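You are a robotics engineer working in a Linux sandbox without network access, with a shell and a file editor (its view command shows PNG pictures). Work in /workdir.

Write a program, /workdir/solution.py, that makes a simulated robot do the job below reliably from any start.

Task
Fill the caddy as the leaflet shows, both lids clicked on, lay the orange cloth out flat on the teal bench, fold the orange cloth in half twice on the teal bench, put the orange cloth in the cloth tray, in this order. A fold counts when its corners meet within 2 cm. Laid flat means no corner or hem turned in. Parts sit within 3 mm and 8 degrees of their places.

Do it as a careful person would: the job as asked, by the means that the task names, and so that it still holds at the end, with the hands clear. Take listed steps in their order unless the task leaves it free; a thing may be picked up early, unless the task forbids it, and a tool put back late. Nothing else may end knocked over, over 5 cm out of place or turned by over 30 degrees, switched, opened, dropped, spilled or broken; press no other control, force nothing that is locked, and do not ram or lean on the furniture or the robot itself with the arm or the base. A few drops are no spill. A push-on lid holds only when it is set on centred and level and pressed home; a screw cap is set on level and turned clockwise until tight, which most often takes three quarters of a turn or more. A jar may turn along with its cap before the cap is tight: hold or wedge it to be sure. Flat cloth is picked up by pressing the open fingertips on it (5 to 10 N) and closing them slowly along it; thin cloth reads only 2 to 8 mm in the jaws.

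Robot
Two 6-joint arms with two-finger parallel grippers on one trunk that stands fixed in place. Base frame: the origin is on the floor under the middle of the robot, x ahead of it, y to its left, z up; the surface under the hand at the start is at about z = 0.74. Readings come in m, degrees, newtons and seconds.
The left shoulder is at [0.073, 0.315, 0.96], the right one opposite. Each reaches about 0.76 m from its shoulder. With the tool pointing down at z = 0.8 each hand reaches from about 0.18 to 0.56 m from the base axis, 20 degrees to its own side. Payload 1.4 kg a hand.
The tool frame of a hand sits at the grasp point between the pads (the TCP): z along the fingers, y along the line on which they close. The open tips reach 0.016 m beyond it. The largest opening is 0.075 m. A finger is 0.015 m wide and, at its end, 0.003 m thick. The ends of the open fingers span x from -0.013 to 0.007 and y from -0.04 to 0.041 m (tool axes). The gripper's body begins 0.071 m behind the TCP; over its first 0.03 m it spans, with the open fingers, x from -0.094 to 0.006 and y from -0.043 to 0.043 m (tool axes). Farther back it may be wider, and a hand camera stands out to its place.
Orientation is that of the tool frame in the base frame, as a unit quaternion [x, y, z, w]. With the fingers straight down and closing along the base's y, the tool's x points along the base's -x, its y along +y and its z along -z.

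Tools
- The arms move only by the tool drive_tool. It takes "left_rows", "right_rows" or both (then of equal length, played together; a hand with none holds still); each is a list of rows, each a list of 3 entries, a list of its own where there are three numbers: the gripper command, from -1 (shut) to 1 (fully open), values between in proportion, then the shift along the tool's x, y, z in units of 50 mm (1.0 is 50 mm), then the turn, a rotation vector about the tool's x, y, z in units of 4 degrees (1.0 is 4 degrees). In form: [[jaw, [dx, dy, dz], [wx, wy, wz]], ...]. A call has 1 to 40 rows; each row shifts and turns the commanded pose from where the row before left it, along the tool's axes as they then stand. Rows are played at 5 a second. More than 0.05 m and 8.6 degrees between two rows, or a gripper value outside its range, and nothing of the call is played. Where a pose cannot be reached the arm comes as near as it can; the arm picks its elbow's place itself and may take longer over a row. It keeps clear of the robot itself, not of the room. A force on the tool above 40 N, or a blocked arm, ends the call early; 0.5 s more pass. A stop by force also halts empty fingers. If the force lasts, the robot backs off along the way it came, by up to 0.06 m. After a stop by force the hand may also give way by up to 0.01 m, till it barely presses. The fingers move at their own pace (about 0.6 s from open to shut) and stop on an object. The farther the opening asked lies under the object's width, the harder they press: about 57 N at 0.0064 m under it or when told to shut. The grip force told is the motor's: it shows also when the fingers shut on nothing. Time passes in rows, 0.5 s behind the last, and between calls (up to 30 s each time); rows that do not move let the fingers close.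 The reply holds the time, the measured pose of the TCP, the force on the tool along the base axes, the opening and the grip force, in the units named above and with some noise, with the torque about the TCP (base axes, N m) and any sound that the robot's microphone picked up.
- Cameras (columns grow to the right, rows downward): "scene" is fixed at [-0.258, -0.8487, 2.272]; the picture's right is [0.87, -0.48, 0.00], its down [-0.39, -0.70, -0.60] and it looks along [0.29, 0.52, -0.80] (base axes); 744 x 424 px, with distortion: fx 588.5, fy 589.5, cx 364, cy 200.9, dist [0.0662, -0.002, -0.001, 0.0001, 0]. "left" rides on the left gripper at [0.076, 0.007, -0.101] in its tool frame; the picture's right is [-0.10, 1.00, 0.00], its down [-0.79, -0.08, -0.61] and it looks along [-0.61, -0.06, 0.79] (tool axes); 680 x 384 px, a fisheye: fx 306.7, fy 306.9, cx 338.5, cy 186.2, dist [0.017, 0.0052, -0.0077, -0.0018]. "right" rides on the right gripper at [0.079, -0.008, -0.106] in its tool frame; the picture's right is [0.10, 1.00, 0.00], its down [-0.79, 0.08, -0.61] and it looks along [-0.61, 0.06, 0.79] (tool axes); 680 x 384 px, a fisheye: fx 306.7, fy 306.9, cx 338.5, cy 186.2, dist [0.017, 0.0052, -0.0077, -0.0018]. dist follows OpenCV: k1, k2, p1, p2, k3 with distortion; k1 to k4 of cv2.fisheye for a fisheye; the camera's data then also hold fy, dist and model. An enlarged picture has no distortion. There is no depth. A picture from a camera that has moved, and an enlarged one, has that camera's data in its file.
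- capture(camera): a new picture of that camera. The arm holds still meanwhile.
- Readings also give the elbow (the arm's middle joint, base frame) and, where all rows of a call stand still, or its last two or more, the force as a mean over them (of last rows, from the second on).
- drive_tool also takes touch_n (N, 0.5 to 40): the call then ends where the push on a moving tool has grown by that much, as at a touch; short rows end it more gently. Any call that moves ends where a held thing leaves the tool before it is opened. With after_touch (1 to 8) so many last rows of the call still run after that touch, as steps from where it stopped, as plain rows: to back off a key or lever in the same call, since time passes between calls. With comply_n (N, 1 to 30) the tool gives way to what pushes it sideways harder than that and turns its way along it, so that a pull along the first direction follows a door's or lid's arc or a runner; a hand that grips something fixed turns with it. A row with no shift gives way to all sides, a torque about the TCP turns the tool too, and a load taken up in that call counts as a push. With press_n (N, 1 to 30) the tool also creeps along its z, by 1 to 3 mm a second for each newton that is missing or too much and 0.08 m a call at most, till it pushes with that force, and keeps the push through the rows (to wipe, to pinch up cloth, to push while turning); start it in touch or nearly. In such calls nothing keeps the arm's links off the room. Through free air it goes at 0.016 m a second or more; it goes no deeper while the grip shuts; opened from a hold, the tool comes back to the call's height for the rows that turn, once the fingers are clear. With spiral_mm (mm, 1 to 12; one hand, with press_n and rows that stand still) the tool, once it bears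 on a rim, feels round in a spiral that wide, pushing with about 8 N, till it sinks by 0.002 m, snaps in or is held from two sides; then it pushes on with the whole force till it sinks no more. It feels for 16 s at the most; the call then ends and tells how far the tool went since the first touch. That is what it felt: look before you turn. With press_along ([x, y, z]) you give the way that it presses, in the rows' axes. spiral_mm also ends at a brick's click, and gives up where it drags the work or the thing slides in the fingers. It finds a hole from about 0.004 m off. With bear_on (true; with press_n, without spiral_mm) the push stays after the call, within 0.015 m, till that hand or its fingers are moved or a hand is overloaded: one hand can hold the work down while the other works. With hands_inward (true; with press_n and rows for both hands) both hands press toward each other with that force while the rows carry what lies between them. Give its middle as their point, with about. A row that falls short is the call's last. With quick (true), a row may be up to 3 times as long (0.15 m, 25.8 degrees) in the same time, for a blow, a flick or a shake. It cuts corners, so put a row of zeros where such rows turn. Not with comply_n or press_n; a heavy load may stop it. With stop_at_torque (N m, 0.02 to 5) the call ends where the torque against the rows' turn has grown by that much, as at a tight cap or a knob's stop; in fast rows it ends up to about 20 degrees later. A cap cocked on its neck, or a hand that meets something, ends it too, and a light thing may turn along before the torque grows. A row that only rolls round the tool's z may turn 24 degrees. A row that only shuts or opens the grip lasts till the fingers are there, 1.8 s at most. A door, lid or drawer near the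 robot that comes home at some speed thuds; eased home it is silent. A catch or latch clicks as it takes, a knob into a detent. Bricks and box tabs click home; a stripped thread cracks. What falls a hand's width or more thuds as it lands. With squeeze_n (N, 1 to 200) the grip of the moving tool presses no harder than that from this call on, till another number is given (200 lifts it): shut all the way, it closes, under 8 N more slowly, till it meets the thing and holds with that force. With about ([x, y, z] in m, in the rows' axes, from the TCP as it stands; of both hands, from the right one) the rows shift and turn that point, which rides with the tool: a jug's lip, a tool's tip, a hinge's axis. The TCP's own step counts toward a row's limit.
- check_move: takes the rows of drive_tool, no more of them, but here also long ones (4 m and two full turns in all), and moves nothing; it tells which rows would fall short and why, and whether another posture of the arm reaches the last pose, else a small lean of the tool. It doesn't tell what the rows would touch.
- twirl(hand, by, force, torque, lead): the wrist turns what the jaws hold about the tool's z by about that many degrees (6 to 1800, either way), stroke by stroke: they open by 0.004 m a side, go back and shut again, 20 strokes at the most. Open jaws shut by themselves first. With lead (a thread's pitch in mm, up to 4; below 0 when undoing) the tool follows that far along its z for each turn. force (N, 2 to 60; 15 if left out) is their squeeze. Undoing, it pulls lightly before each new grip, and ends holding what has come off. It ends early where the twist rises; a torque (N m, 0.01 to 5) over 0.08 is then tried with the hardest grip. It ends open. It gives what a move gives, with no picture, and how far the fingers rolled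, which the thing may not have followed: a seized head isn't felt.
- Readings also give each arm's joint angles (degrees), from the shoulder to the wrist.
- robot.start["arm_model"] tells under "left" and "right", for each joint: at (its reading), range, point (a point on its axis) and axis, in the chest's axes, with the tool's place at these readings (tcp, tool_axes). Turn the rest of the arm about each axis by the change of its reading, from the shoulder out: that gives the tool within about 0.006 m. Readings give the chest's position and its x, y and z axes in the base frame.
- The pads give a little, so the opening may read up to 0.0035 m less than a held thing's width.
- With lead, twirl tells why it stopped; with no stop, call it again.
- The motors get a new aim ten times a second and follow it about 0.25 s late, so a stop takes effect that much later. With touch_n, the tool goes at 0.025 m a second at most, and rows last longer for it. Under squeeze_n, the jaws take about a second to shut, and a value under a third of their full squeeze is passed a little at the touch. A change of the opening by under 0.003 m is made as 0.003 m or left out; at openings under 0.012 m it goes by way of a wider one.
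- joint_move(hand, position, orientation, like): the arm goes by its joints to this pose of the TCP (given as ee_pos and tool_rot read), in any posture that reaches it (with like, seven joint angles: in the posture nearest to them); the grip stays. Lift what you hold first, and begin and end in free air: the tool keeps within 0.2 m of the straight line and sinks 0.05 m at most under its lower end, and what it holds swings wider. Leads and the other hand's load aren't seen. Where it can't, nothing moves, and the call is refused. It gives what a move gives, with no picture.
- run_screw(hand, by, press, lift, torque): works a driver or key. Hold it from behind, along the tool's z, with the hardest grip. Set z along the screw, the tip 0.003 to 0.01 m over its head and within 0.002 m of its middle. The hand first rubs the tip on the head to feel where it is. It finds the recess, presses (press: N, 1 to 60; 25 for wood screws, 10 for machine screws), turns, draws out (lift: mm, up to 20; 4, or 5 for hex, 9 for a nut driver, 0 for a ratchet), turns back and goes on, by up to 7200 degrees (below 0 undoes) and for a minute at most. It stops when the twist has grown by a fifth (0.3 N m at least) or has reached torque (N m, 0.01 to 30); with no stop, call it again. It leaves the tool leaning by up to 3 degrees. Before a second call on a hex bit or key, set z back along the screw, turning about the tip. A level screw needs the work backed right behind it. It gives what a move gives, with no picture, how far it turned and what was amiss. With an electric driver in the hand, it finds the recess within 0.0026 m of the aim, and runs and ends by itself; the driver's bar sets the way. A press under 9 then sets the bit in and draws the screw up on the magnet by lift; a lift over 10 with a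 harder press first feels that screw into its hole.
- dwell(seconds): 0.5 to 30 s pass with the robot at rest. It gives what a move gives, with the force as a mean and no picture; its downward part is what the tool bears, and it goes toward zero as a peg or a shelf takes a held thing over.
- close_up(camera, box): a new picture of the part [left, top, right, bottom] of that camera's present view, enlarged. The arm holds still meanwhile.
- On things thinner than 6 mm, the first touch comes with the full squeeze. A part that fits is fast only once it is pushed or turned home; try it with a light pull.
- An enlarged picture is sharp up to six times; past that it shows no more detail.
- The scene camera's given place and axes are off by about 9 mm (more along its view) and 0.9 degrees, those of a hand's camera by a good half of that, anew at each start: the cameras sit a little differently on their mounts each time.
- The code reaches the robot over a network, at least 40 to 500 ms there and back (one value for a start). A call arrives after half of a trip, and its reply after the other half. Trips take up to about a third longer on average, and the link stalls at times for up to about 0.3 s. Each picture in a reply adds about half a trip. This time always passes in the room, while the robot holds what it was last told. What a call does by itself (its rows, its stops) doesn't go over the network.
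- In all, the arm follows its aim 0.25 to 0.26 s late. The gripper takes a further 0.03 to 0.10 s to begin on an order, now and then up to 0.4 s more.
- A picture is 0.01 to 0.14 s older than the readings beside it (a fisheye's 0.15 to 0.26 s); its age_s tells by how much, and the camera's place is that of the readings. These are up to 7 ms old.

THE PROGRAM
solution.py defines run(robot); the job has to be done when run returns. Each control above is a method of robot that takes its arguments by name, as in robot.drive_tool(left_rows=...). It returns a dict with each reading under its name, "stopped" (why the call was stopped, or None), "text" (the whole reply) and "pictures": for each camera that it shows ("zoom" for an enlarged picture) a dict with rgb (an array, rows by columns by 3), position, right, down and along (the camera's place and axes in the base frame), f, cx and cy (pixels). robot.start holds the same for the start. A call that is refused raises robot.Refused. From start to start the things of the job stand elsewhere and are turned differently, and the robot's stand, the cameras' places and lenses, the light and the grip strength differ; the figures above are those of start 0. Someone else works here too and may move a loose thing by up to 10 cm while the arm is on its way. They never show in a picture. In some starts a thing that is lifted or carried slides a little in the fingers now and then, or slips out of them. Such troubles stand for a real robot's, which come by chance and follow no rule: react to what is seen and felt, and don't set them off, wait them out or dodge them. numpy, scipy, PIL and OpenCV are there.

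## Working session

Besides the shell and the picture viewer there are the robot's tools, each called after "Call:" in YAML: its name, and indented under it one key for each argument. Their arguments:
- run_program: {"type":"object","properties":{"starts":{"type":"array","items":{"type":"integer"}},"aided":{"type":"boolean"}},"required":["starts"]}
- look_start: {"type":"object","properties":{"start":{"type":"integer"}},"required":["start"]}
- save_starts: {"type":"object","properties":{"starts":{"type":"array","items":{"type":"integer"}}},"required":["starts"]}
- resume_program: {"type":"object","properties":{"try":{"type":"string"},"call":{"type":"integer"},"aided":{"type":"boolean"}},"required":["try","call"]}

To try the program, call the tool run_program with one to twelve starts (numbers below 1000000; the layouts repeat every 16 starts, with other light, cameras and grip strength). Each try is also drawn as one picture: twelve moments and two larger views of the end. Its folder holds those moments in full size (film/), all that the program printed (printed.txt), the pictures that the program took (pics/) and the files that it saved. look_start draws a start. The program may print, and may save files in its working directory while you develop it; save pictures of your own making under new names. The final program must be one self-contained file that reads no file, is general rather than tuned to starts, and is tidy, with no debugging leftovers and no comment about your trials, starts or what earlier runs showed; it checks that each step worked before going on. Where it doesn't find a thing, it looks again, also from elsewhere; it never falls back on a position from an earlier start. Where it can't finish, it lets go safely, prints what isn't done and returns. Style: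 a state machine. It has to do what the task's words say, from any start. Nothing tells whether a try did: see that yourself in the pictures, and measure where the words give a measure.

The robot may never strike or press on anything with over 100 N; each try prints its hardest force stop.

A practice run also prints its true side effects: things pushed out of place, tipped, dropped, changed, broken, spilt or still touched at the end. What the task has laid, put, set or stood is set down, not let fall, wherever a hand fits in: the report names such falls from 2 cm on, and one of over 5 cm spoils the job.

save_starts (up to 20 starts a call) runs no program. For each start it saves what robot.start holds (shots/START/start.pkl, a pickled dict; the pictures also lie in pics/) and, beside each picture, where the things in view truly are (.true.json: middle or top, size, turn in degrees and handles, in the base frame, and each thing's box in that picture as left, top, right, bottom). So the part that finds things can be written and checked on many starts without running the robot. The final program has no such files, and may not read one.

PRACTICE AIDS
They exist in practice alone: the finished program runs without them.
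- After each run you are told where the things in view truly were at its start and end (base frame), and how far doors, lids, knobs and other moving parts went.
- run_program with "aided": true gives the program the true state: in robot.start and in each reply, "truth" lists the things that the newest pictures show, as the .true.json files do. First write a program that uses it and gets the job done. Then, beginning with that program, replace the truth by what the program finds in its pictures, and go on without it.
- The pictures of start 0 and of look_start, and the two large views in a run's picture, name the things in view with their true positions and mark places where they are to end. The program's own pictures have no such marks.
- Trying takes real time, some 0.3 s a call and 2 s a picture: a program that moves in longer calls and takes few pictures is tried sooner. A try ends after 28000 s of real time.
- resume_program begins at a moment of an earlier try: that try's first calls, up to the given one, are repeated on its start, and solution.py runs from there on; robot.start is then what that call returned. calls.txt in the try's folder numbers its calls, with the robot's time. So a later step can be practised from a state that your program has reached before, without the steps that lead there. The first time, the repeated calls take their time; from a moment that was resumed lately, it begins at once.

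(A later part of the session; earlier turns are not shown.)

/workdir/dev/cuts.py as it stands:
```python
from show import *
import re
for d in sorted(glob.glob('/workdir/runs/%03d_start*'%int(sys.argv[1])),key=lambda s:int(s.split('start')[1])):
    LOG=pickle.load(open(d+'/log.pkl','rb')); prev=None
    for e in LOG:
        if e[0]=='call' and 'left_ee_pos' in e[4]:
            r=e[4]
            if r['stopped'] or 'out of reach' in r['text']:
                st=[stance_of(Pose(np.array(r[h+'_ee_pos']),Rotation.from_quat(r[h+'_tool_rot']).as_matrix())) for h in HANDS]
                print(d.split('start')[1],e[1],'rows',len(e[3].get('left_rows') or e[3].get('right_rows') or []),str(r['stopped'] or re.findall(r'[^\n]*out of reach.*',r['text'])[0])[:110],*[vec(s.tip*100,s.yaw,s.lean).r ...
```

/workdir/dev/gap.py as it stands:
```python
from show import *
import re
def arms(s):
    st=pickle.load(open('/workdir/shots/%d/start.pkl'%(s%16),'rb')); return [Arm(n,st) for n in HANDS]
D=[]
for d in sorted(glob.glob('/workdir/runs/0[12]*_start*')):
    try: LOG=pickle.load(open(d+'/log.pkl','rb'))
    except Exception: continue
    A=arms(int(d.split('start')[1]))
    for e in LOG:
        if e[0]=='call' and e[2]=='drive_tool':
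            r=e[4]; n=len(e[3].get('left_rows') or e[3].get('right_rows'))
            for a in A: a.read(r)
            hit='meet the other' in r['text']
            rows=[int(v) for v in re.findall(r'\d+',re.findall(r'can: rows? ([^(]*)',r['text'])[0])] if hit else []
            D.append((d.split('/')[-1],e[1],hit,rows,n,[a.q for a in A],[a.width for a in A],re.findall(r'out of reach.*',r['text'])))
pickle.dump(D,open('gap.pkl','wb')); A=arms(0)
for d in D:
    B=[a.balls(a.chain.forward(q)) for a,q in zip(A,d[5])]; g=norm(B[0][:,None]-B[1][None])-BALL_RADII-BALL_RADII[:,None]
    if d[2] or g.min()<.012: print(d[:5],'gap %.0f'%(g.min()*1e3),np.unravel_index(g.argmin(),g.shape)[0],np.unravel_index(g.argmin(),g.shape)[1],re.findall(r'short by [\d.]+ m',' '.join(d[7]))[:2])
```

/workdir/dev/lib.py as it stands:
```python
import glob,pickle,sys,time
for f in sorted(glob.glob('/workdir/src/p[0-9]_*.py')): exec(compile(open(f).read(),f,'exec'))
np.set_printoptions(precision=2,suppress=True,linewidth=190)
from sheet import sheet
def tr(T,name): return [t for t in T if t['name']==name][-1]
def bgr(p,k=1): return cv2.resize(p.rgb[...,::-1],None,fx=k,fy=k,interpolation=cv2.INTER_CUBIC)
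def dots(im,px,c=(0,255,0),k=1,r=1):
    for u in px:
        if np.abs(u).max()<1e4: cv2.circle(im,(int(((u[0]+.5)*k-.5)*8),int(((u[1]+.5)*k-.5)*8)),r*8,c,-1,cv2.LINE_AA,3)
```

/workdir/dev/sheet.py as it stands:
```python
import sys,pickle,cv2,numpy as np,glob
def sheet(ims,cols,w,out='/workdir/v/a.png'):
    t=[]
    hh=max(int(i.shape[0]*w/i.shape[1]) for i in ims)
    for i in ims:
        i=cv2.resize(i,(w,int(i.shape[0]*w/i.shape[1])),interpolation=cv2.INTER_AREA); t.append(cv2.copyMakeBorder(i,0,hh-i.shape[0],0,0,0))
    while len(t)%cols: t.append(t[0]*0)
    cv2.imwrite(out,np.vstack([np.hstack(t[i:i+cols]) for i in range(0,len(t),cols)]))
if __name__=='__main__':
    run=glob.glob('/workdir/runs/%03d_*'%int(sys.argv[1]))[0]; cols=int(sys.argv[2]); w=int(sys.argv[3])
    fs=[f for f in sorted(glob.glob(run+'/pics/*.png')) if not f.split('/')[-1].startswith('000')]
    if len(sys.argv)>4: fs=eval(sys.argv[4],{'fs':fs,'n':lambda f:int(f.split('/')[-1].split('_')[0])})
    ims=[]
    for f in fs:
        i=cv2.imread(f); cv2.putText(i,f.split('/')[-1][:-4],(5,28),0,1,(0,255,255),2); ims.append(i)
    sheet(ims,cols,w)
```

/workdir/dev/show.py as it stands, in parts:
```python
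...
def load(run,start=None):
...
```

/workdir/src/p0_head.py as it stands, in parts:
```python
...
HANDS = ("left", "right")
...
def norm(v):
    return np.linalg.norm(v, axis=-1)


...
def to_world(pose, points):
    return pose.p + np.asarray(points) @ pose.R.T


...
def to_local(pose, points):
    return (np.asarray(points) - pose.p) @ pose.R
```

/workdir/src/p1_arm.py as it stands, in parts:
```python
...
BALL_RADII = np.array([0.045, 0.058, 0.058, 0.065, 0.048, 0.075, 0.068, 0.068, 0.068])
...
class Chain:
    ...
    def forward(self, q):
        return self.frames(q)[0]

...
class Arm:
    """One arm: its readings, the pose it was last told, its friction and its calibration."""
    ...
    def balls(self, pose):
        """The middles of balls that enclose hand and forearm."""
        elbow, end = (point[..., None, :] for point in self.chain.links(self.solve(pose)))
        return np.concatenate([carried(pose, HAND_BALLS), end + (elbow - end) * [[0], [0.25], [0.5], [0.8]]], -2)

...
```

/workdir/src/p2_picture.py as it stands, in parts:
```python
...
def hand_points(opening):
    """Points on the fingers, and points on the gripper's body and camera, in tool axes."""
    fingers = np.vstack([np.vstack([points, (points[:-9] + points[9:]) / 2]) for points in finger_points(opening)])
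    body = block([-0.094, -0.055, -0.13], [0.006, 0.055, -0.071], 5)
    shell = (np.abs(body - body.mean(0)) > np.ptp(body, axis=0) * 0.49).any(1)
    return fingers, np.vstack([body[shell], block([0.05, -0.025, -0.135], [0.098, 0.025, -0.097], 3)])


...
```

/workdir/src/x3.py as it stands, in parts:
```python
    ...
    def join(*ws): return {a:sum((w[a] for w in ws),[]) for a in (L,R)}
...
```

Call:
run_program:
  starts: [0,2,4,8,12,15,16,18,20,24,28,31]
  aided: true

```text
start 0: the program ran to its end; ended at 219 s after 89 calls; force stops 0; side effects: none; picture: runs/024_start0/film.png
truly, at the start (base frame, m): blue pump dispenser middle [0.301, 0.291, 0.777], turned 115.0 degrees; white swab tube middle [0.367, 0.352, 0.779], turned 116.0 degrees; yellow cleaner dropper middle [0.385, 0.423, 0.785], turned -160.0 degrees; red dust blower middle [0.371, 0.285, 0.79], turned 88.0 degrees; steel dispenser lid middle [0.235, 0.328, 0.747], turned -95.0 degrees; green tube lid middle [0.36, 0.19, 0.747], turned -172.0 degrees; orange cloth middle [0.378, -0.047, 0.756], its own corners [[0.403, -0.012, 0.741], [0.451, -0.062, 0.741], [0.28, -0.117, 0.741], [0.263, 0.033, 0.743]], 31% lying open; teal bench top [0.49, 0.1, 0.74], turned -90.0 degrees; cloth tray top [0.385, -0.3, 0.744], turned -90.0 degrees; cleaning caddy middle [0.485, 0.36, 0.753], turned -90.0 degrees; cloth tray middle [0.385, -0.3, 0.752], turned -90.0 degrees
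truly, at the end (base frame, m): blue pump dispenser middle [0.301, 0.291, 0.777], turned 115.0 degrees; white swab tube middle [0.367, 0.352, 0.779], turned 116.0 degrees; yellow cleaner dropper middle [0.385, 0.423, 0.785], turned -160.0 degrees; red dust blower middle [0.371, 0.285, 0.79], turned 88.0 degrees; steel dispenser lid middle [0.235, 0.328, 0.747], turned -95.0 degrees; green tube lid middle [0.36, 0.19, 0.747], turned -172.0 degrees; orange cloth middle [0.381, -0.021, 0.743], its own corners [[0.229, 0.121, 0.75], [0.538, 0.127, 0.741], [0.484, -0.118, 0.741], [0.231, -0.14, 0.745]], 92% lying open; teal bench top [0.49, 0.1, 0.74], turned -90.0 degrees; cloth tray top [0.385, -0.3, 0.744], turned -90.0 degrees; cleaning caddy middle [0.485, 0.36, 0.753], turned -90.0 degrees; leaflet middle [0.657, 0.419, 0.873], turned -84.0 degrees; cloth tray middle [0.385, -0.3, 0.752], turned -90.0 degrees
EXC Trouble('a move was stopped: None')

start 2: the program ran to its end; ended at 199 s after 93 calls; force stops 0; side effects: none; picture: runs/024_start2/film.png
truly, at the start (base frame, m): blue pump dispenser middle [0.413, 0.322, 0.777], turned -68.0 degrees; white swab tube middle [0.389, 0.248, 0.779], turned -22.0 degrees; yellow cleaner dropper middle [0.452, 0.469, 0.785], turned -152.0 degrees; red dust blower middle [0.48, 0.157, 0.79], turned -32.0 degrees; steel dispenser lid middle [0.352, 0.42, 0.747], turned -159.0 degrees; green tube lid middle [0.309, 0.345, 0.747], turned 142.0 degrees; orange cloth middle [0.433, -0.058, 0.758], its own corners [[0.456, -0.034, 0.741], [0.484, -0.102, 0.741], [0.317, -0.062, 0.741], [0.383, 0.083, 0.742]], 31% lying open; teal bench top [0.54, 0.05, 0.74], turned -90.0 degrees; cloth tray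 top [0.435, -0.35, 0.744], turned -90.0 degrees; cleaning caddy middle [0.535, 0.31, 0.753], turned -90.0 degrees; cloth tray middle [0.435, -0.35, 0.752], turned -90.0 degrees; leaflet middle [0.71, 0.327, 0.873], turned -91.0 degrees
truly, at the end (base frame, m): blue pump dispenser middle [0.413, 0.322, 0.777], turned -68.0 degrees; white swab tube middle [0.389, 0.248, 0.779], turned -22.0 degrees; yellow cleaner dropper middle [0.452, 0.469, 0.785], turned -152.0 degrees; red dust blower middle [0.48, 0.157, 0.79], turned -32.0 degrees; steel dispenser lid middle [0.352, 0.42, 0.747], turned -159.0 degrees; green tube lid middle [0.309, 0.345, 0.747], turned 142.0 degrees; orange cloth middle [0.423, -0.05, 0.742], its own corners [[0.273, 0.105, 0.741], [0.586, 0.095, 0.741], [0.562, -0.214, 0.743], [0.265, -0.191, 0.744]], 96% lying open; teal bench top [0.54, 0.05, 0.74], turned -90.0 degrees; cloth tray top [0.435, -0.35, 0.744], turned -90.0 degrees; cloth tray middle [0.435, -0.35, 0.752], turned -90.0 degrees; cleaning caddy middle [0.535, 0.31, 0.753], turned -90.0 degrees; leaflet middle [0.71, 0.327, 0.873], turned -91.0 degrees
EXC Trouble('a move was stopped: None')

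start 4: the program ran to its end; ended at 370 s after 152 calls; force stops 0; side effects: none; picture: runs/024_start4/film.png
truly, at the start (base frame, m): blue pump dispenser middle [0.353, 0.221, 0.777], turned -99.0 degrees; white swab tube middle [0.337, 0.405, 0.779], turned -62.0 degrees; yellow cleaner dropper middle [0.336, 0.497, 0.785], turned -129.0 degrees; red dust blower middle [0.235, 0.38, 0.79], turned -4.0 degrees; steel dispenser lid middle [0.251, 0.295, 0.747], turned -146.0 degrees; green tube lid middle [0.488, 0.452, 0.747], turned 153.0 degrees; orange cloth middle [0.409, -0.073, 0.757], its own corners [[0.433, -0.067, 0.741], [0.447, -0.13, 0.74], [0.293, -0.056, 0.741], [0.367, 0.072, 0.742]], 31% lying open; teal bench top [0.49, 0.05, 0.74], turned -90.0 degrees; cloth tray top [0.385, -0.35, 0.744], turned -90.0 degrees; cleaning caddy middle [0.485, 0.31, 0.753], turned -90.0 degrees; cloth tray middle [0.385, -0.35, 0.752], turned -90.0 degrees; leaflet middle [0.649, 0.372, 0.873], turned -93.0 degrees
truly, at the end (base frame, m): blue pump dispenser middle [0.353, 0.221, 0.777], turned -99.0 degrees; white swab tube middle [0.337, 0.405, 0.779], turned -62.0 degrees; yellow cleaner dropper middle [0.336, 0.497, 0.785], turned -129.0 degrees; red dust blower middle [0.235, 0.38, 0.79], turned -4.0 degrees; steel dispenser lid middle [0.251, 0.295, 0.747], turned -146.0 degrees; green tube lid middle [0.488, 0.452, 0.747], turned 153.0 degrees; orange cloth middle [0.379, 0.0, 0.744], its own corners [[0.222, -0.133, 0.746], [0.233, 0.079, 0.741], [0.482, 0.161, 0.756], [0.507, -0.109, 0.741]], 77% lying open; teal bench top [0.49, 0.05, 0.74], turned -90.0 degrees; cloth tray top [0.385, -0.35, 0.744], turned -90.0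 degrees; cloth tray middle [0.385, -0.35, 0.752], turned -90.0 degrees; cleaning caddy middle [0.485, 0.31, 0.753], turned -90.0 degrees

start 8: the program ran to its end; ended at 211 s after 95 calls; force stops 0; side effects: none; picture: runs/024_start8/film.png
truly, at the start (base frame, m): blue pump dispenser middle [0.388, 0.235, 0.777], turned -68.0 degrees; white swab tube middle [0.254, 0.307, 0.779], turned 134.0 degrees; yellow cleaner dropper middle [0.346, 0.366, 0.785], turned -122.0 degrees; red dust blower middle [0.467, 0.152, 0.79], turned 127.0 degrees; steel dispenser lid middle [0.299, 0.154, 0.747], turned 71.0 degrees; green tube lid middle [0.482, 0.479, 0.747], turned 112.0 degrees; orange cloth middle [0.379, -0.032, 0.758], its own corners [[0.409, -0.001, 0.741], [0.431, -0.084, 0.74], [0.26, -0.059, 0.741], [0.309, 0.101, 0.743]], 31% lying open; teal bench top [0.49, 0.05, 0.74], turned -90.0 degrees; cloth tray top [0.385, -0.35, 0.744], turned -90.0 degrees; cleaning caddy middle [0.485, 0.31, 0.753], turned -90.0 degrees; cloth tray middle [0.385, -0.35, 0.752], turned -90.0 degrees; leaflet middle [0.674, 0.42, 0.873], turned -92.0 degrees
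truly, at the end (base frame, m): blue pump dispenser middle [0.388, 0.235, 0.777], turned -68.0 degrees; white swab tube middle [0.254, 0.307, 0.779], turned 134.0 degrees; red dust blower middle [0.467, 0.152, 0.79], turned 127.0 degrees; steel dispenser lid middle [0.299, 0.154, 0.747], turned 71.0 degrees; orange cloth middle [0.412, -0.053, 0.743], its own corners [[0.543, 0.091, 0.742], [0.549, -0.188, 0.742], [0.261, -0.2, 0.745], [0.265, 0.099, 0.743]], 92% lying open; teal bench top [0.49, 0.05, 0.74], turned -90.0 degrees; cloth tray top [0.385, -0.35, 0.744], turned -90.0 degrees; cloth tray middle [0.385, -0.35, 0.752], turned -90.0 degrees
EXC Trouble('a move was stopped: None')

start 12: the program ran to its end; ended at 140 s after 69 calls; force stops 0; side effects: none; picture: runs/024_start12/film.png
truly, at the start (base frame, m): blue pump dispenser middle [0.287, 0.403, 0.777], turned 1.0 degrees; white swab tube middle [0.476, 0.091, 0.779], turned -144.0 degrees; yellow cleaner dropper middle [0.287, 0.254, 0.785], turned 0.0 degrees; red dust blower middle [0.446, 0.199, 0.79], turned -69.0 degrees; steel dispenser lid middle [0.358, 0.328, 0.747], turned -155.0 degrees; green tube lid middle [0.465, 0.405, 0.747], turned 152.0 degrees; orange cloth middle [0.415, -0.126, 0.756], its own corners [[0.437, -0.106, 0.749], [0.487, -0.173, 0.74], [0.288, -0.174, 0.741], [0.343, 0.011, 0.742]], 33% lying open; teal bench top [0.54, 0.0, 0.74], turned -90.0 degrees; cloth tray top [0.435, -0.4, 0.744], turned -90.0 degrees; cleaning caddy middle [0.535, 0.26, 0.753], turned -90.0 degrees; cloth tray middle [0.435, -0.4, 0.752], turned -90.0 degrees
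truly, at the end (base frame, m): blue pump dispenser middle [0.287, 0.403, 0.777], turned 1.0 degrees; white swab tube middle [0.476, 0.091, 0.779], turned -144.0 degrees; yellow cleaner dropper middle [0.287, 0.254, 0.785], turned 0.0 degrees; red dust blower middle [0.446, 0.199, 0.79], turned -69.0 degrees; steel dispenser lid middle [0.358, 0.328, 0.747], turned -155.0 degrees; green tube lid middle [0.465, 0.405, 0.747], turned 152.0 degrees; orange cloth middle [0.435, -0.094, 0.744], its own corners [[0.568, 0.024, 0.74], [0.57, -0.245, 0.748], [0.288, -0.23, 0.755], [0.29, 0.054, 0.741]], 86% lying open; teal bench top [0.54, 0.0, 0.74], turned -90.0 degrees; cloth tray top [0.435, -0.4, 0.744], turned -90.0 degrees; cloth tray middle [0.435, -0.4, 0.752], turned -90.0 degrees
EXC Trouble('a move was stopped: None')

start 15: the program ran to its end; ended at 310 s after 124 calls; force stops 0; side effects: wiping cloth is still touched; picture: runs/024_start15/film.png
truly, at the start (base frame, m): blue pump dispenser middle [0.392, 0.356, 0.777], turned -26.0 degrees; white swab tube middle [0.351, 0.418, 0.779], turned 91.0 degrees; yellow cleaner dropper middle [0.483, 0.571, 0.785], turned 5.0 degrees; red dust blower middle [0.448, 0.204, 0.79], turned -113.0 degrees; steel dispenser lid middle [0.279, 0.338, 0.747], turned -62.0 degrees; green tube lid middle [0.328, 0.493, 0.747], turned 177.0 degrees; orange cloth middle [0.458, -0.008, 0.756], its own corners [[0.499, 0.055, 0.741], [0.535, -0.02, 0.741], [0.359, -0.071, 0.741], [0.341, 0.103, 0.743]], 34% lying open; teal bench top [0.49, 0.1, 0.74], turned -90.0 degrees; cloth tray top [0.385, -0.3, 0.744], turned -90.0 degrees; cleaning caddy middle [0.485, 0.36, 0.753], turned -90.0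 degrees; cloth tray middle [0.385, -0.3, 0.752], turned -90.0 degrees; leaflet middle [0.68, 0.434, 0.873], turned -91.0 degrees
truly, at the end (base frame, m): blue pump dispenser middle [0.392, 0.356, 0.777], turned -26.0 degrees; white swab tube middle [0.351, 0.418, 0.779], turned 91.0 degrees; yellow cleaner dropper middle [0.483, 0.571, 0.785], turned 5.0 degrees; red dust blower middle [0.448, 0.204, 0.79], turned -113.0 degrees; steel dispenser lid middle [0.279, 0.338, 0.747], turned -62.0 degrees; green tube lid middle [0.328, 0.493, 0.747], turned 177.0 degrees; orange cloth middle [0.366, -0.058, 0.75], its own corners [[0.348, 0.058, 0.75], [0.464, 0.006, 0.741], [0.434, -0.037, 0.741], [0.349, 0.045, 0.741]], 30% lying open; teal bench top [0.49, 0.1, 0.74], turned -90.0 degrees; cloth tray top [0.385, -0.3, 0.744], turned -90.0 degrees; cloth tray middle [0.385, -0.3, 0.752], turned -90.0 degrees
EXC Trouble('the hands would meet')

start 16: the program ran to its end; ended at 160 s after 79 calls; force stops 0; side effects: none; picture: runs/024_start16/film.png
truly, at the start (base frame, m): blue pump dispenser middle [0.301, 0.291, 0.777], turned 115.0 degrees; white swab tube middle [0.367, 0.352, 0.779], turned 116.0 degrees; yellow cleaner dropper middle [0.385, 0.423, 0.785], turned -160.0 degrees; red dust blower middle [0.371, 0.285, 0.79], turned 88.0 degrees; steel dispenser lid middle [0.235, 0.328, 0.747], turned -95.0 degrees; green tube lid middle [0.36, 0.19, 0.747], turned -172.0 degrees; orange cloth middle [0.378, -0.047, 0.756], its own corners [[0.403, -0.012, 0.741], [0.451, -0.062, 0.741], [0.28, -0.117, 0.741], [0.263, 0.033, 0.743]], 31% lying open; teal bench top [0.49, 0.1, 0.74], turned -90.0 degrees; cloth tray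 top [0.385, -0.3, 0.744], turned -90.0 degrees; cleaning caddy middle [0.485, 0.36, 0.753], turned -90.0 degrees; leaflet middle [0.657, 0.419, 0.873], turned -84.0 degrees; cloth tray middle [0.385, -0.3, 0.752], turned -90.0 degrees
truly, at the end (base frame, m): blue pump dispenser middle [0.301, 0.291, 0.777], turned 115.0 degrees; white swab tube middle [0.367, 0.352, 0.779], turned 116.0 degrees; yellow cleaner dropper middle [0.385, 0.423, 0.785], turned -160.0 degrees; red dust blower middle [0.371, 0.285, 0.79], turned 88.0 degrees; steel dispenser lid middle [0.235, 0.328, 0.747], turned -95.0 degrees; green tube lid middle [0.36, 0.19, 0.747], turned -172.0 degrees; orange cloth middle [0.351, -0.014, 0.747], its own corners [[0.502, 0.054, 0.741], [0.461, -0.137, 0.742], [0.268, -0.129, 0.747], [0.225, 0.147, 0.742]], 69% lying open; teal bench top [0.49, 0.1, 0.74], turned -90.0 degrees; cloth tray top [0.385, -0.3, 0.744], turned -90.0 degrees; cleaning caddy middle [0.485, 0.36, 0.753], turned -90.0 degrees; leaflet middle [0.657, 0.419, 0.873], turned -84.0 degrees; cloth tray middle [0.385, -0.3, 0.752], turned -90.0 degrees
EXC Trouble('a move was stopped: None')

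start 18: the program ran to its end; ended at 148 s after 63 calls; force stops 0; side effects: none; picture: runs/024_start18/film.png
truly, at the start (base frame, m): blue pump dispenser middle [0.413, 0.322, 0.777], turned -68.0 degrees; white swab tube middle [0.389, 0.248, 0.779], turned -22.0 degrees; yellow cleaner dropper middle [0.452, 0.469, 0.785], turned -152.0 degrees; red dust blower middle [0.48, 0.157, 0.79], turned -32.0 degrees; steel dispenser lid middle [0.352, 0.42, 0.747], turned -159.0 degrees; green tube lid middle [0.309, 0.345, 0.747], turned 142.0 degrees; orange cloth middle [0.433, -0.058, 0.758], its own corners [[0.456, -0.034, 0.741], [0.484, -0.102, 0.741], [0.317, -0.062, 0.741], [0.383, 0.083, 0.742]], 31% lying open; teal bench top [0.54, 0.05, 0.74], turned -90.0 degrees; cloth tray top [0.435, -0.35, 0.744], turned -90.0 degrees; cleaning caddy middle [0.535, 0.31, 0.753], turned -90.0 degrees; leaflet middle [0.71, 0.327, 0.873], turned -91.0 degrees; cloth tray middle [0.435, -0.35, 0.752], turned -90.0 degrees
truly, at the end (base frame, m): blue pump dispenser middle [0.413, 0.322, 0.777], turned -68.0 degrees; white swab tube middle [0.389, 0.248, 0.779], turned -22.0 degrees; yellow cleaner dropper middle [0.452, 0.469, 0.785], turned -152.0 degrees; red dust blower middle [0.48, 0.157, 0.79], turned -32.0 degrees; steel dispenser lid middle [0.352, 0.42, 0.747], turned -159.0 degrees; green tube lid middle [0.309, 0.345, 0.747], turned 142.0 degrees; orange cloth middle [0.442, -0.056, 0.743], its own corners [[0.599, 0.096, 0.741], [0.588, -0.175, 0.741], [0.295, -0.14, 0.752], [0.289, 0.074, 0.742]], 81% lying open; teal bench top [0.54, 0.05, 0.74], turned -90.0 degrees; cloth tray top [0.435, -0.35, 0.744], turned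 -90.0 degrees; cleaning caddy middle [0.535, 0.31, 0.753], turned -90.0 degrees; leaflet middle [0.71, 0.327, 0.873], turned -91.0 degrees; cloth tray middle [0.435, -0.35, 0.752], turned -90.0 degrees
EXC Trouble('a move was stopped: None')

start 20: the program ran to its end; ended at 345 s after 151 calls; force stops 0; side effects: none; picture: runs/024_start20/film.png
truly, at the start (base frame, m): blue pump dispenser middle [0.353, 0.221, 0.777], turned -99.0 degrees; white swab tube middle [0.337, 0.405, 0.779], turned -62.0 degrees; yellow cleaner dropper middle [0.336, 0.497, 0.785], turned -129.0 degrees; red dust blower middle [0.235, 0.38, 0.79], turned -4.0 degrees; steel dispenser lid middle [0.251, 0.295, 0.747], turned -146.0 degrees; green tube lid middle [0.488, 0.452, 0.747], turned 153.0 degrees; orange cloth middle [0.409, -0.073, 0.757], its own corners [[0.433, -0.067, 0.741], [0.447, -0.13, 0.74], [0.293, -0.056, 0.741], [0.367, 0.072, 0.742]], 31% lying open; teal bench top [0.49, 0.05, 0.74], turned -90.0 degrees; cloth tray top [0.385, -0.35, 0.744], turned -90.0 degrees; cleaning caddy middle [0.485, 0.31, 0.753], turned -90.0 degrees; leaflet middle [0.649, 0.372, 0.873], turned -93.0 degrees; cloth tray middle [0.385, -0.35, 0.752], turned -90.0 degrees
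truly, at the end (base frame, m): blue pump dispenser middle [0.353, 0.221, 0.777], turned -99.0 degrees; white swab tube middle [0.337, 0.405, 0.779], turned -62.0 degrees; yellow cleaner dropper middle [0.336, 0.497, 0.785], turned -129.0 degrees; red dust blower middle [0.235, 0.38, 0.79], turned -4.0 degrees; steel dispenser lid middle [0.251, 0.295, 0.747], turned -146.0 degrees; green tube lid middle [0.488, 0.452, 0.747], turned 153.0 degrees; orange cloth middle [0.366, -0.366, 0.755], its own corners [[0.365, -0.227, 0.77], [0.438, -0.351, 0.746], [0.456, -0.361, 0.752], [0.271, -0.247, 0.753]], 31% lying open; teal bench top [0.49, 0.05, 0.74], turned -90.0 degrees; cloth tray top [0.385, -0.35, 0.744], turned -90.0 degrees; cloth tray middle [0.385, -0.35, 0.752], turned -90.0 degrees; cleaning caddy middle [0.485, 0.31, 0.753], turned -90.0 degrees; leaflet middle [0.649, 0.372, 0.873], turned -93.0 degrees

start 24: the program ran to its end; ended at 399 s after 161 calls; force stops 0; side effects: none; picture: runs/024_start24/film.png
truly, at the start (base frame, m): blue pump dispenser middle [0.388, 0.235, 0.777], turned -68.0 degrees; white swab tube middle [0.254, 0.307, 0.779], turned 134.0 degrees; yellow cleaner dropper middle [0.346, 0.366, 0.785], turned -122.0 degrees; red dust blower middle [0.467, 0.152, 0.79], turned 127.0 degrees; steel dispenser lid middle [0.299, 0.154, 0.747], turned 71.0 degrees; green tube lid middle [0.482, 0.479, 0.747], turned 112.0 degrees; orange cloth middle [0.379, -0.032, 0.758], its own corners [[0.409, -0.001, 0.741], [0.431, -0.084, 0.74], [0.26, -0.059, 0.741], [0.309, 0.101, 0.743]], 31% lying open; teal bench top [0.49, 0.05, 0.74], turned -90.0 degrees; cloth tray top [0.385, -0.35, 0.744], turned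 -90.0 degrees; cleaning caddy middle [0.485, 0.31, 0.753], turned -90.0 degrees; cloth tray middle [0.385, -0.35, 0.752], turned -90.0 degrees; leaflet middle [0.674, 0.42, 0.873], turned -92.0 degrees
truly, at the end (base frame, m): blue pump dispenser middle [0.388, 0.235, 0.777], turned -68.0 degrees; white swab tube middle [0.254, 0.307, 0.779], turned 134.0 degrees; yellow cleaner dropper middle [0.346, 0.366, 0.785], turned -122.0 degrees; red dust blower middle [0.467, 0.152, 0.79], turned 127.0 degrees; steel dispenser lid middle [0.299, 0.154, 0.747], turned 71.0 degrees; green tube lid middle [0.482, 0.479, 0.747], turned 112.0 degrees; orange cloth middle [0.36, -0.052, 0.743], its own corners [[0.422, -0.207, 0.751], [0.409, -0.201, 0.756], [0.433, 0.101, 0.757], [0.415, 0.074, 0.741]], 50% lying open; teal bench top [0.49, 0.05, 0.74], turned -90.0 degrees; cloth tray top [0.385, -0.35, 0.744], turned -90.0 degrees; cloth tray middle [0.385, -0.35, 0.752], turned -90.0 degrees; cleaning caddy middle [0.485, 0.31, 0.753], turned -90.0 degrees
EXC Trouble('the hands would meet')

start 28: the program ran to its end; ended at 143 s after 67 calls; force stops 0; side effects: none; picture: runs/024_start28/film.png
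truly, at the start (base frame, m): blue pump dispenser middle [0.287, 0.403, 0.777], turned 1.0 degrees; white swab tube middle [0.476, 0.091, 0.779], turned -144.0 degrees; yellow cleaner dropper middle [0.287, 0.254, 0.785], turned 0.0 degrees; red dust blower middle [0.446, 0.199, 0.79], turned -69.0 degrees; steel dispenser lid middle [0.358, 0.328, 0.747], turned -155.0 degrees; green tube lid middle [0.465, 0.405, 0.747], turned 152.0 degrees; orange cloth middle [0.415, -0.126, 0.756], its own corners [[0.437, -0.106, 0.749], [0.487, -0.173, 0.74], [0.288, -0.174, 0.741], [0.343, 0.011, 0.742]], 33% lying open; teal bench top [0.54, 0.0, 0.74], turned -90.0 degrees; cloth tray top [0.435, -0.4, 0.744], turned -90.0 degrees; cleaning caddy middle [0.535, 0.26, 0.753], turned -90.0 degrees; cloth tray middle [0.435, -0.4, 0.752], turned -90.0 degrees; leaflet middle [0.693, 0.371, 0.873], turned -91.0 degrees
truly, at the end (base frame, m): blue pump dispenser middle [0.287, 0.403, 0.777], turned 1.0 degrees; white swab tube middle [0.476, 0.091, 0.779], turned -144.0 degrees; yellow cleaner dropper middle [0.287, 0.254, 0.785], turned 0.0 degrees; red dust blower middle [0.446, 0.199, 0.79], turned -69.0 degrees; steel dispenser lid middle [0.358, 0.328, 0.747], turned -155.0 degrees; orange cloth middle [0.419, -0.095, 0.742], its own corners [[0.58, 0.054, 0.741], [0.558, -0.252, 0.751], [0.264, -0.224, 0.741], [0.282, 0.056, 0.741]], 93% lying open; teal bench top [0.54, 0.0, 0.74], turned -90.0 degrees; cloth tray top [0.435, -0.4, 0.744], turned -90.0 degrees; cloth tray middle [0.435, -0.4, 0.752], turned -90.0 degrees; cleaning caddy middle [0.535, 0.26, 0.753], turned -90.0 degrees
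EXC Trouble('a move was stopped: None')

start 31: the program ran to its end; ended at 299 s after 136 calls; force stops 0; side effects: none; picture: runs/024_start31/film.png
truly, at the start (base frame, m): blue pump dispenser middle [0.392, 0.356, 0.777], turned -26.0 degrees; white swab tube middle [0.351, 0.418, 0.779], turned 91.0 degrees; yellow cleaner dropper middle [0.483, 0.571, 0.785], turned 5.0 degrees; red dust blower middle [0.448, 0.204, 0.79], turned -113.0 degrees; steel dispenser lid middle [0.279, 0.338, 0.747], turned -62.0 degrees; green tube lid middle [0.328, 0.493, 0.747], turned 177.0 degrees; orange cloth middle [0.458, -0.008, 0.756], its own corners [[0.499, 0.055, 0.741], [0.535, -0.02, 0.741], [0.359, -0.071, 0.741], [0.341, 0.103, 0.743]], 34% lying open; teal bench top [0.49, 0.1, 0.74], turned -90.0 degrees; cloth tray top [0.385, -0.3, 0.744], turned -90.0 degrees; cleaning caddy middle [0.485, 0.36, 0.753], turned -90.0 degrees; cloth tray middle [0.385, -0.3, 0.752], turned -90.0 degrees; leaflet middle [0.68, 0.434, 0.873], turned -91.0 degrees
truly, at the end (base frame, m): blue pump dispenser middle [0.392, 0.356, 0.777], turned -26.0 degrees; white swab tube middle [0.351, 0.418, 0.779], turned 91.0 degrees; yellow cleaner dropper middle [0.483, 0.571, 0.785], turned 5.0 degrees; red dust blower middle [0.448, 0.204, 0.79], turned -113.0 degrees; steel dispenser lid middle [0.279, 0.338, 0.747], turned -62.0 degrees; green tube lid middle [0.328, 0.493, 0.747], turned 177.0 degrees; orange cloth middle [0.392, 0.009, 0.744], its own corners [[0.236, -0.12, 0.741], [0.26, 0.134, 0.741], [0.544, 0.149, 0.743], [0.514, -0.141, 0.742]], 87% lying open; teal bench top [0.49, 0.1, 0.74], turned -90.0 degrees; cloth tray top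 [0.385, -0.3, 0.744], turned -90.0 degrees; cleaning caddy middle [0.485, 0.36, 0.753], turned -90.0 degrees; leaflet middle [0.68, 0.434, 0.873], turned -91.0 degrees; cloth tray middle [0.385, -0.3, 0.752], turned -90.0 degrees
EXC Trouble('a move was stopped: None')
```

```bash
cd /workdir/dev; python3 cuts.py 24 | grep -v "held thing"; python3 seen.py 24 170 all heap; cd ../runs; for s in 0 2 4 8 12 15 16 18 20 24 28 31; do head -1 024_start$s/say.txt | tr '\n' ' '; grep -E "^r[0-9]|gaps|side [0-9]" 024_start$s/say.txt | sed -E 's/ top.*//; s/ [0-9]+ open / /; s/00$//; s/ +side ([0-9]).*/>\1/' | tr '\n' ' '; echo; done
```

```text
0 74 rows 40 right hand out of reach, approached as far as the arm can: row 11 (row 11: the arm would meet the other arm; s [ 50   4  85 -78  22] [28 10 85 59 31]
0 89 rows 17 right hand out of reach, approached as far as the arm can: row 14 (row 14: the arm would meet the other arm; s [ 52  12  85 -89   8] [29  3 89 63 17]
2 93 rows 15 left hand out of reach, approached as far as the arm can: row 13 (row 13: the arm would meet the other arm; sh [ 31  -2  89 -51  19] [55 -5 85  0 22]
4 83 rows 40 right hand out of reach, approached as far as the arm can: row 9 (row 9: the arm would meet the other arm; sho [ 50   6  83 -88  10] [26  5 82 72 21]
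4 138 rows 40 left hand out of reach, approached as far as the arm can: row 12 (row 12: the arm would meet the other arm; sh [ 49   8  85 -90  17] [ 24   6  87 119  24]
4 139 rows 29 right hand out of reach, approached as far as the arm can: row 1 (row 1: the arm would meet the other arm; sho [ 49   8  85 -90  16] [ 24   6  87 119  23]
4 140 rows 40 left hand out of reach, approached as far as the arm can: row 1 (row 1: the arm would meet the other arm; shor [ 49   8  85 -90  15] [ 24   6  87 118  22]
8 95 rows 17 left hand out of reach, approached as far as the arm can: row 13 (row 13: the arm would meet the other arm; sh [ 31  -8  91 -55  20] [ 54 -18  84  90  14]
12 69 rows 22 left hand out of reach, approached as far as the arm can: row 19 (row 19: the arm would meet the other arm; sh [ 36 -17  87 -35  31] [ 56 -26  87  80  19]
15 101 rows 38 left hand out of reach, approached as far as the arm can: row 34 (row 34: the arm would meet the other arm; sh [ 34  11  76 -89   3] [ 32 -12  76  92   1]
15 103 rows 8 right hand out of reach, approached as far as the arm can: row 1 (row 1: the arm would meet the other arm; sho [ 34  11  76 -89   2] [ 32 -12  76  92   1]
16 79 rows 21 left hand out of reach, approached as far as the arm can: row 20 (row 20: the arm would meet the other arm; sh [ 50   9  86 -93  19] [27 11 85 67 27]
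18 63 rows 17 right hand out of reach, approached as far as the arm can: row 15 (row 15: the arm would meet the other arm; s [ 58   8  84 -77  32] [31  4 88 31 17]
24 72 rows 3 left hand out of reach, approached as far as the arm can: row 2 (row 2: the arm would meet the robot's body; s [ 25 -18  74  47   1] [ 51 -19  74  71  31]
24 75 rows 40 left hand out of reach, approached as far as the arm can: row 26 (row 26: the arm would meet the other arm; sh [ 26 -12  96  13  18] [ 51 -12  95  70  44]
28 67 rows 17 left hand out of reach, approached as far as the arm can: row 12 (row 12: the arm would meet the other arm; sh [ 33 -10  93 -55  19] [ 56 -24  85  87  17]
31 83 rows 4 left hand out of reach, approached as far as the arm can: row 1 (row 1: the arm can't take that pose from this [29 11 75 -2  0] [ 27 -12  75  53   2]
31 129 rows 39 left hand out of reach, approached as far as the arm can: row 8 (row 8: the arm would meet the other arm; shor [ 53  10  83 -90  17] [28 12 84 57 29]
31 130 rows 24 right hand out of reach, approached as far as the arm can: row 1 (row 1: the arm would meet the other arm; sho [ 52  10  82 -89  17] [28 12 84 56 29]
31 131 rows 40 right hand out of reach, approached as far as the arm can: row 2 (row 2: the arm would meet the other arm; sho [ 52  11  82 -87  16] [29 11 84 56 28]
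31 133 rows 8 right hand out of reach, approached as far as the arm can: row 2 (row 2: the arm would meet the other arm; sho [ 52  11  84 -85  15] [28 11 85 56 27]
31 136 rows 2 right hand out of reach, approached as far as the arm can: row 2 (row 2: the arm would meet the other arm; sho [ 52  11  87 -85  15] [28 10 86 56 26]
checkpoint 30  t=64 r0 0.67 >3 r1 0.92 >3 
checkpoint 34  t=66 r0 0.80 >3 r1 0.96 
checkpoint 30  t=66 r0 0.83 >3 r1 0.92 >3 r2 0.93 >3 r3 0.77 
checkpoint 36  t=71 r0 0.85 >2 r1 0.92 >1 
checkpoint 32  t=60 r0 0.86 >1 
checkpoint 33  t=62 r0 0.72 >3 r1 0.95 fold1 gaps [8, 32, 298, 304, 305, 311] 
checkpoint 42  t=76 r0 0.69 >3 
checkpoint 32  t=66 r0 0.81 >3 
checkpoint 30  t=62 r0 0.79 >3 r1 0.96 fold1 gaps [3, 6, 309, 312, 312, 315] fold2 gaps [9, 108, 117, 125, 129, 136] tray gaps [21, 98, 146, 163, 197, 217] 
checkpoint 32  t=70 r0 0.84 >1 r1 0.87 >2 r2 0.91 >2 r3 0.93 fold1 gaps [15, 36, 275, 281, 303, 308] 
checkpoint 32  t=63 r0 0.93 >1 
checkpoint 35  t=64 r0 0.66 >3 r1 0.87 >3 r2 0.90 >3 
```

View /workdir/v/a.png

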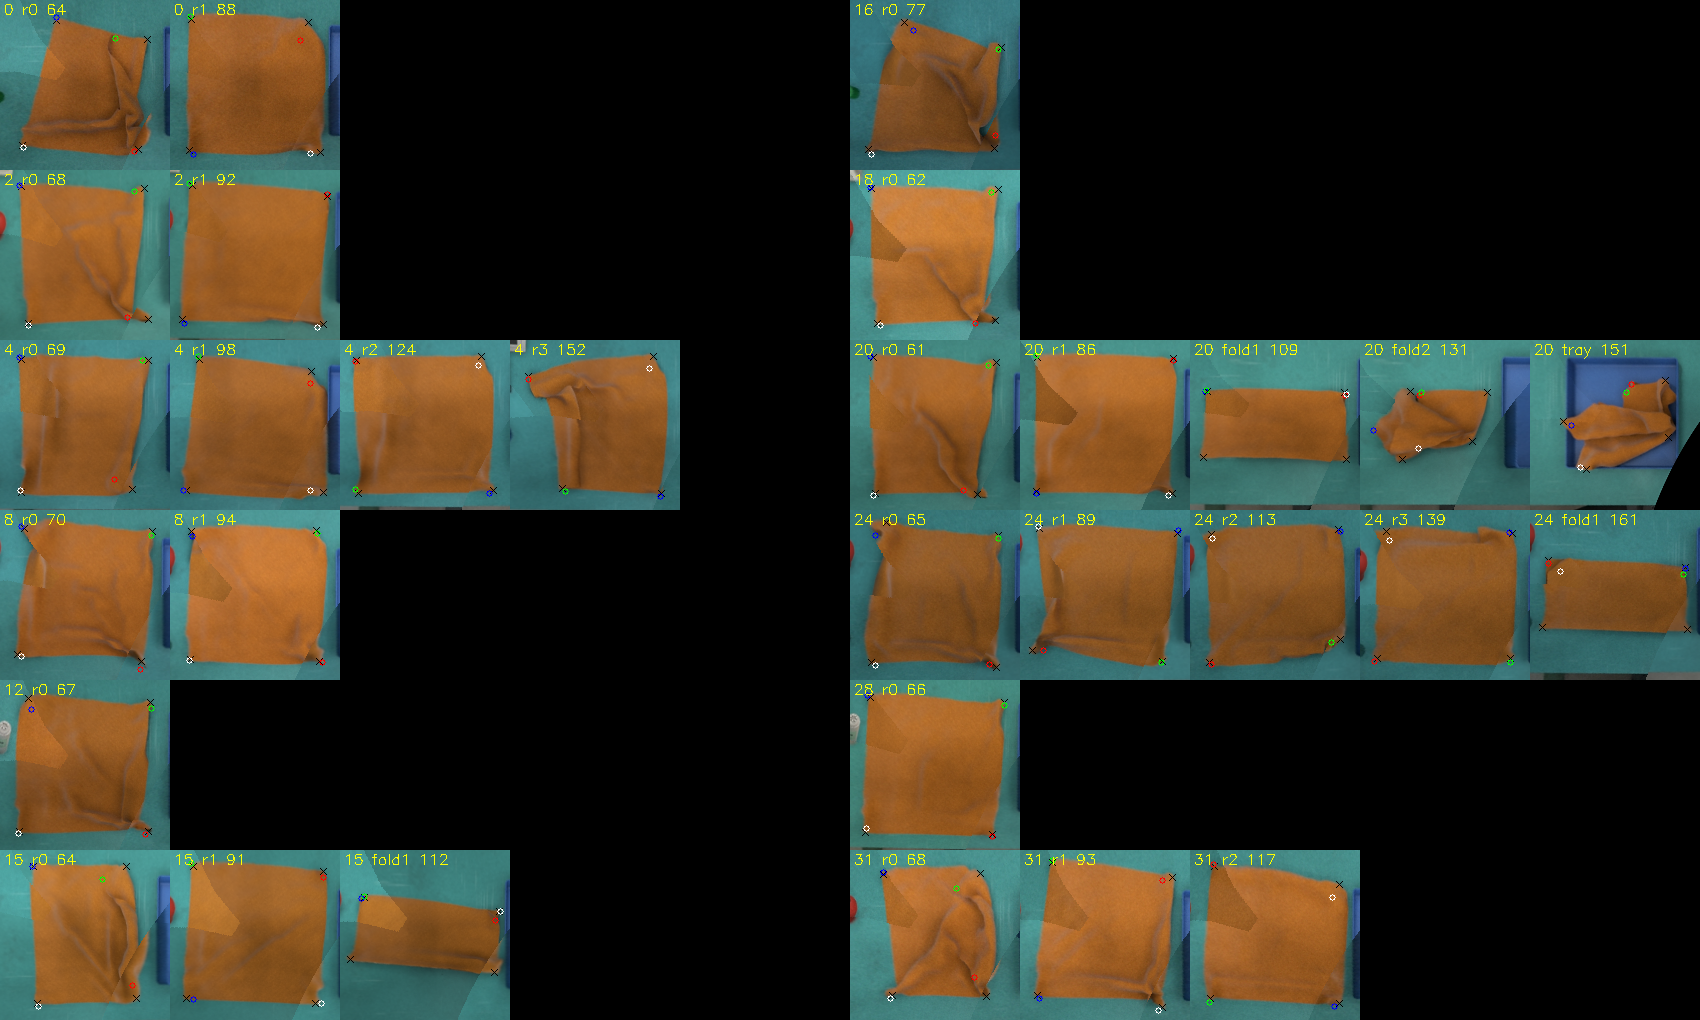

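```bash
cd /workdir/dev; python3 gap.py > /dev/null; cat > gap2.py <<'E'
from lib import *
import re
D=pickle.load(open('gap.pkl','rb')); st=pickle.load(open('/workdir/shots/0/start.pkl','rb')); A=[Arm(n,st) for n in HANDS]
last=None
for d in D:
    if not d[2]: continue
    P=[a.chain.forward(q) for a,q in zip(A,d[5])]
    B=[a.balls(p) for a,p in zip(A,P)]; g=norm(B[0][:,None]-B[1][None])-BALL_RADII-BALL_RADII[:,None]
    o=np.argsort(g,axis=None)[:2]
    pts=[to_world(p,np.vstack(hand_points(w))) for p,w in zip(P,d[6])]; dd=norm(pts[0][:,None]-pts[1]); i,j=np.unravel_index(dd.argmin(),dd.shape)
    print(d[0][1:3],d[0][9:],d[1],d[3][0],'/',d[4],[(int(g.flat[k]*1e3),*map(int,divmod(k,9))) for k in o],'cloud %.0f'%(dd.min()*1e3),(to_local(P[0],pts[0][i])*100).round().astype(int),(to_local(P[1],pts[1][j])*100).round().astype(int),re.findall(r'short by ([\d.]+)',' '.join(d[7]))[:2])
E
python3 gap2.py; grep -h -o "out of reach.*" /dev/null; python3 - <<'E'
import pickle
D=pickle.load(open('/workdir/dev/gap.pkl','rb'))
print([d[7] for d in D if d[2]][-12])
E
```

```text
18 0 34 3 / 6 [(-18, 2, 1), (4, 5, 5)] cloud 9 [-9 -5 -7] [ -9   5 -10] ['0.034']
18 12 36 4 / 7 [(-30, 2, 1), (0, 2, 3)] cloud 6 [-9 -6 -7] [ -7   6 -12] ['0.016', '0.009']
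18 15 33 1 / 6 [(-29, 2, 1), (6, 3, 1)] cloud 8 [ -4  -5 -10] [-9  6 -7] ['0.003', '0.013']
18 2 35 12 / 13 [(-34, 2, 1), (5, 5, 5)] cloud 5 [-9 -5 -7] [-7  5 -7] ['0.007']
18 4 34 4 / 7 [(-32, 2, 1), (-5, 5, 5)] cloud 6 [ -4  -5 -10] [-9  6 -7] ['0.02']
18 8 38 2 / 6 [(-17, 2, 1), (10, 5, 5)] cloud 8 [-9 -6 -7] [-8  6 -6] ['0.02']
23 0 60 4 / 10 [(-20, 2, 1), (0, 2, 2)] cloud 7 [-9 -6 -7] [ -9   0 -10] ['0.005']
23 12 61 7 / 13 [(-12, 2, 1), (0, 2, 2)] cloud 24 [ -2  -5 -13] [-9  6 -7] ['0.023']
23 15 68 3 / 32 [(-23, 8, 5), (-1, 7, 5)] cloud 89 [  1  -5 -12] [-9 -5 -7] ['0.009', '0.012']
23 16 73 9 / 10 [(-17, 8, 5), (-3, 8, 3)] cloud 66 [-4 -6 -7] [-9 -6 -7] ['0.023', '0.019']
23 18 101 9 / 10 [(-12, 5, 8), (-4, 3, 8)] cloud 28 [-9  5 -7] [ 10   2 -13] ['0.004']
23 2 108 10 / 10 [(-15, 5, 8), (-6, 3, 8)] cloud 23 [-9  6 -7] [ 10   2 -13] ['0.005', '0.014']
23 20 134 13 / 40 [(10, 2, 4), (13, 1, 1)] cloud 34 [-9  5 -7] [  1   5 -12] ['0.006']
23 24 60 7 / 10 [(-25, 5, 7), (-22, 5, 8)] cloud 27 [-9  6 -7] [-8  6 -6] ['0.034', '0.024']
23 28 61 6 / 12 [(-20, 2, 1), (-8, 2, 2)] cloud 17 [-9 -6 -7] [-9 -3 -7] ['0.014']
23 31 63 4 / 10 [(-30, 2, 1), (-27, 2, 2)] cloud 6 [-8 -5 -6] [-9 -3 -7] ['0.015']
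23 4 131 23 / 40 [(6, 1, 1), (8, 2, 4)] cloud 38 [-9  5 -7] [  1   5 -12] ['0.003']
24 0 74 11 / 40 [(16, 8, 3), (20, 8, 5)] cloud 100 [  1  -5 -13] [-9 -5 -7] ['0.01']
24 0 89 14 / 17 [(30, 8, 3), (37, 7, 3)] cloud 94 [ -7  -5 -13] [-9 -5 -7] ['0.022']
24 12 69 19 / 22 [(23, 3, 8), (31, 5, 8)] cloud 95 [-9  5 -7] [-9  6 -9] ['0.015']
24 15 101 34 / 38 [(14, 5, 5), (29, 3, 3)] cloud 53 [-9  1 -7] [-9 -3 -7] ['0.003']
24 15 103 1 / 8 [(14, 5, 5), (30, 3, 3)] cloud 54 [-9  4 -7] [-9 -5 -7] ['0.004']
24 16 79 20 / 21 [(20, 8, 3), (22, 8, 5)] cloud 112 [  1  -5 -10] [-9 -5 -7] ['0.02', '0.019']
24 18 63 15 / 17 [(31, 8, 1), (35, 8, 3)] cloud 122 [ -7  -5 -10] [-9 -6 -7] ['0.006']
24 2 93 13 / 15 [(5, 1, 4), (16, 3, 7)] cloud 52 [-7  6 -7] [ 10   2 -13] ['0.023']
24 24 75 26 / 40 [(20, 5, 8), (23, 3, 8)] cloud 107 [-9 -5 -7] [  1   5 -12] ['0.004']
24 28 67 12 / 17 [(34, 2, 8), (45, 3, 8)] cloud 115 [-9  6 -7] [ -9   6 -13] ['0.008']
24 31 129 8 / 39 [(19, 8, 3), (20, 8, 5)] cloud 113 [ -2  -5 -13] [-9 -5 -7] ['0.005']
24 31 130 1 / 24 [(18, 8, 3), (19, 8, 5)] cloud 111 [ -2  -5 -13] [-9 -5 -7] ['0.013']
24 31 131 2 / 40 [(18, 8, 5), (19, 8, 3)] cloud 106 [ -2  -5 -13] [-9 -5 -7] ['0.005']
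24 31 133 2 / 8 [(20, 8, 5), (20, 8, 3)] cloud 105 [ -2  -5 -13] [-9 -6 -7] ['0.006']
24 31 136 2 / 2 [(21, 8, 5), (22, 8, 3)] cloud 109 [ -2  -5 -12] [-9 -6 -7] ['0.006']
24 4 83 9 / 40 [(17, 8, 5), (22, 8, 3)] cloud 112 [  1  -5 -10] [-9 -6 -7] ['0.014']
24 4 138 12 / 40 [(15, 8, 5), (25, 7, 5)] cloud 117 [-9 -5 -7] [ 10  -2 -13] ['0.007']
24 4 139 1 / 29 [(15, 8, 5), (25, 7, 5)] cloud 118 [ -7  -5 -12] [  1  -6 -13] ['0.011']
24 4 140 1 / 40 [(13, 8, 5), (23, 7, 5)] cloud 117 [ -7  -5 -12] [  1  -5 -13] ['0.017']
24 8 95 13 / 17 [(33, 3, 8), (42, 2, 8)] cloud 92 [-9  5 -7] [ -9   6 -13] ['0.005']
['out of reach, approached as far as the arm can: row 26 (row 26: the arm would meet the other arm; short by 0.004 m and 4.0 degrees)']
```

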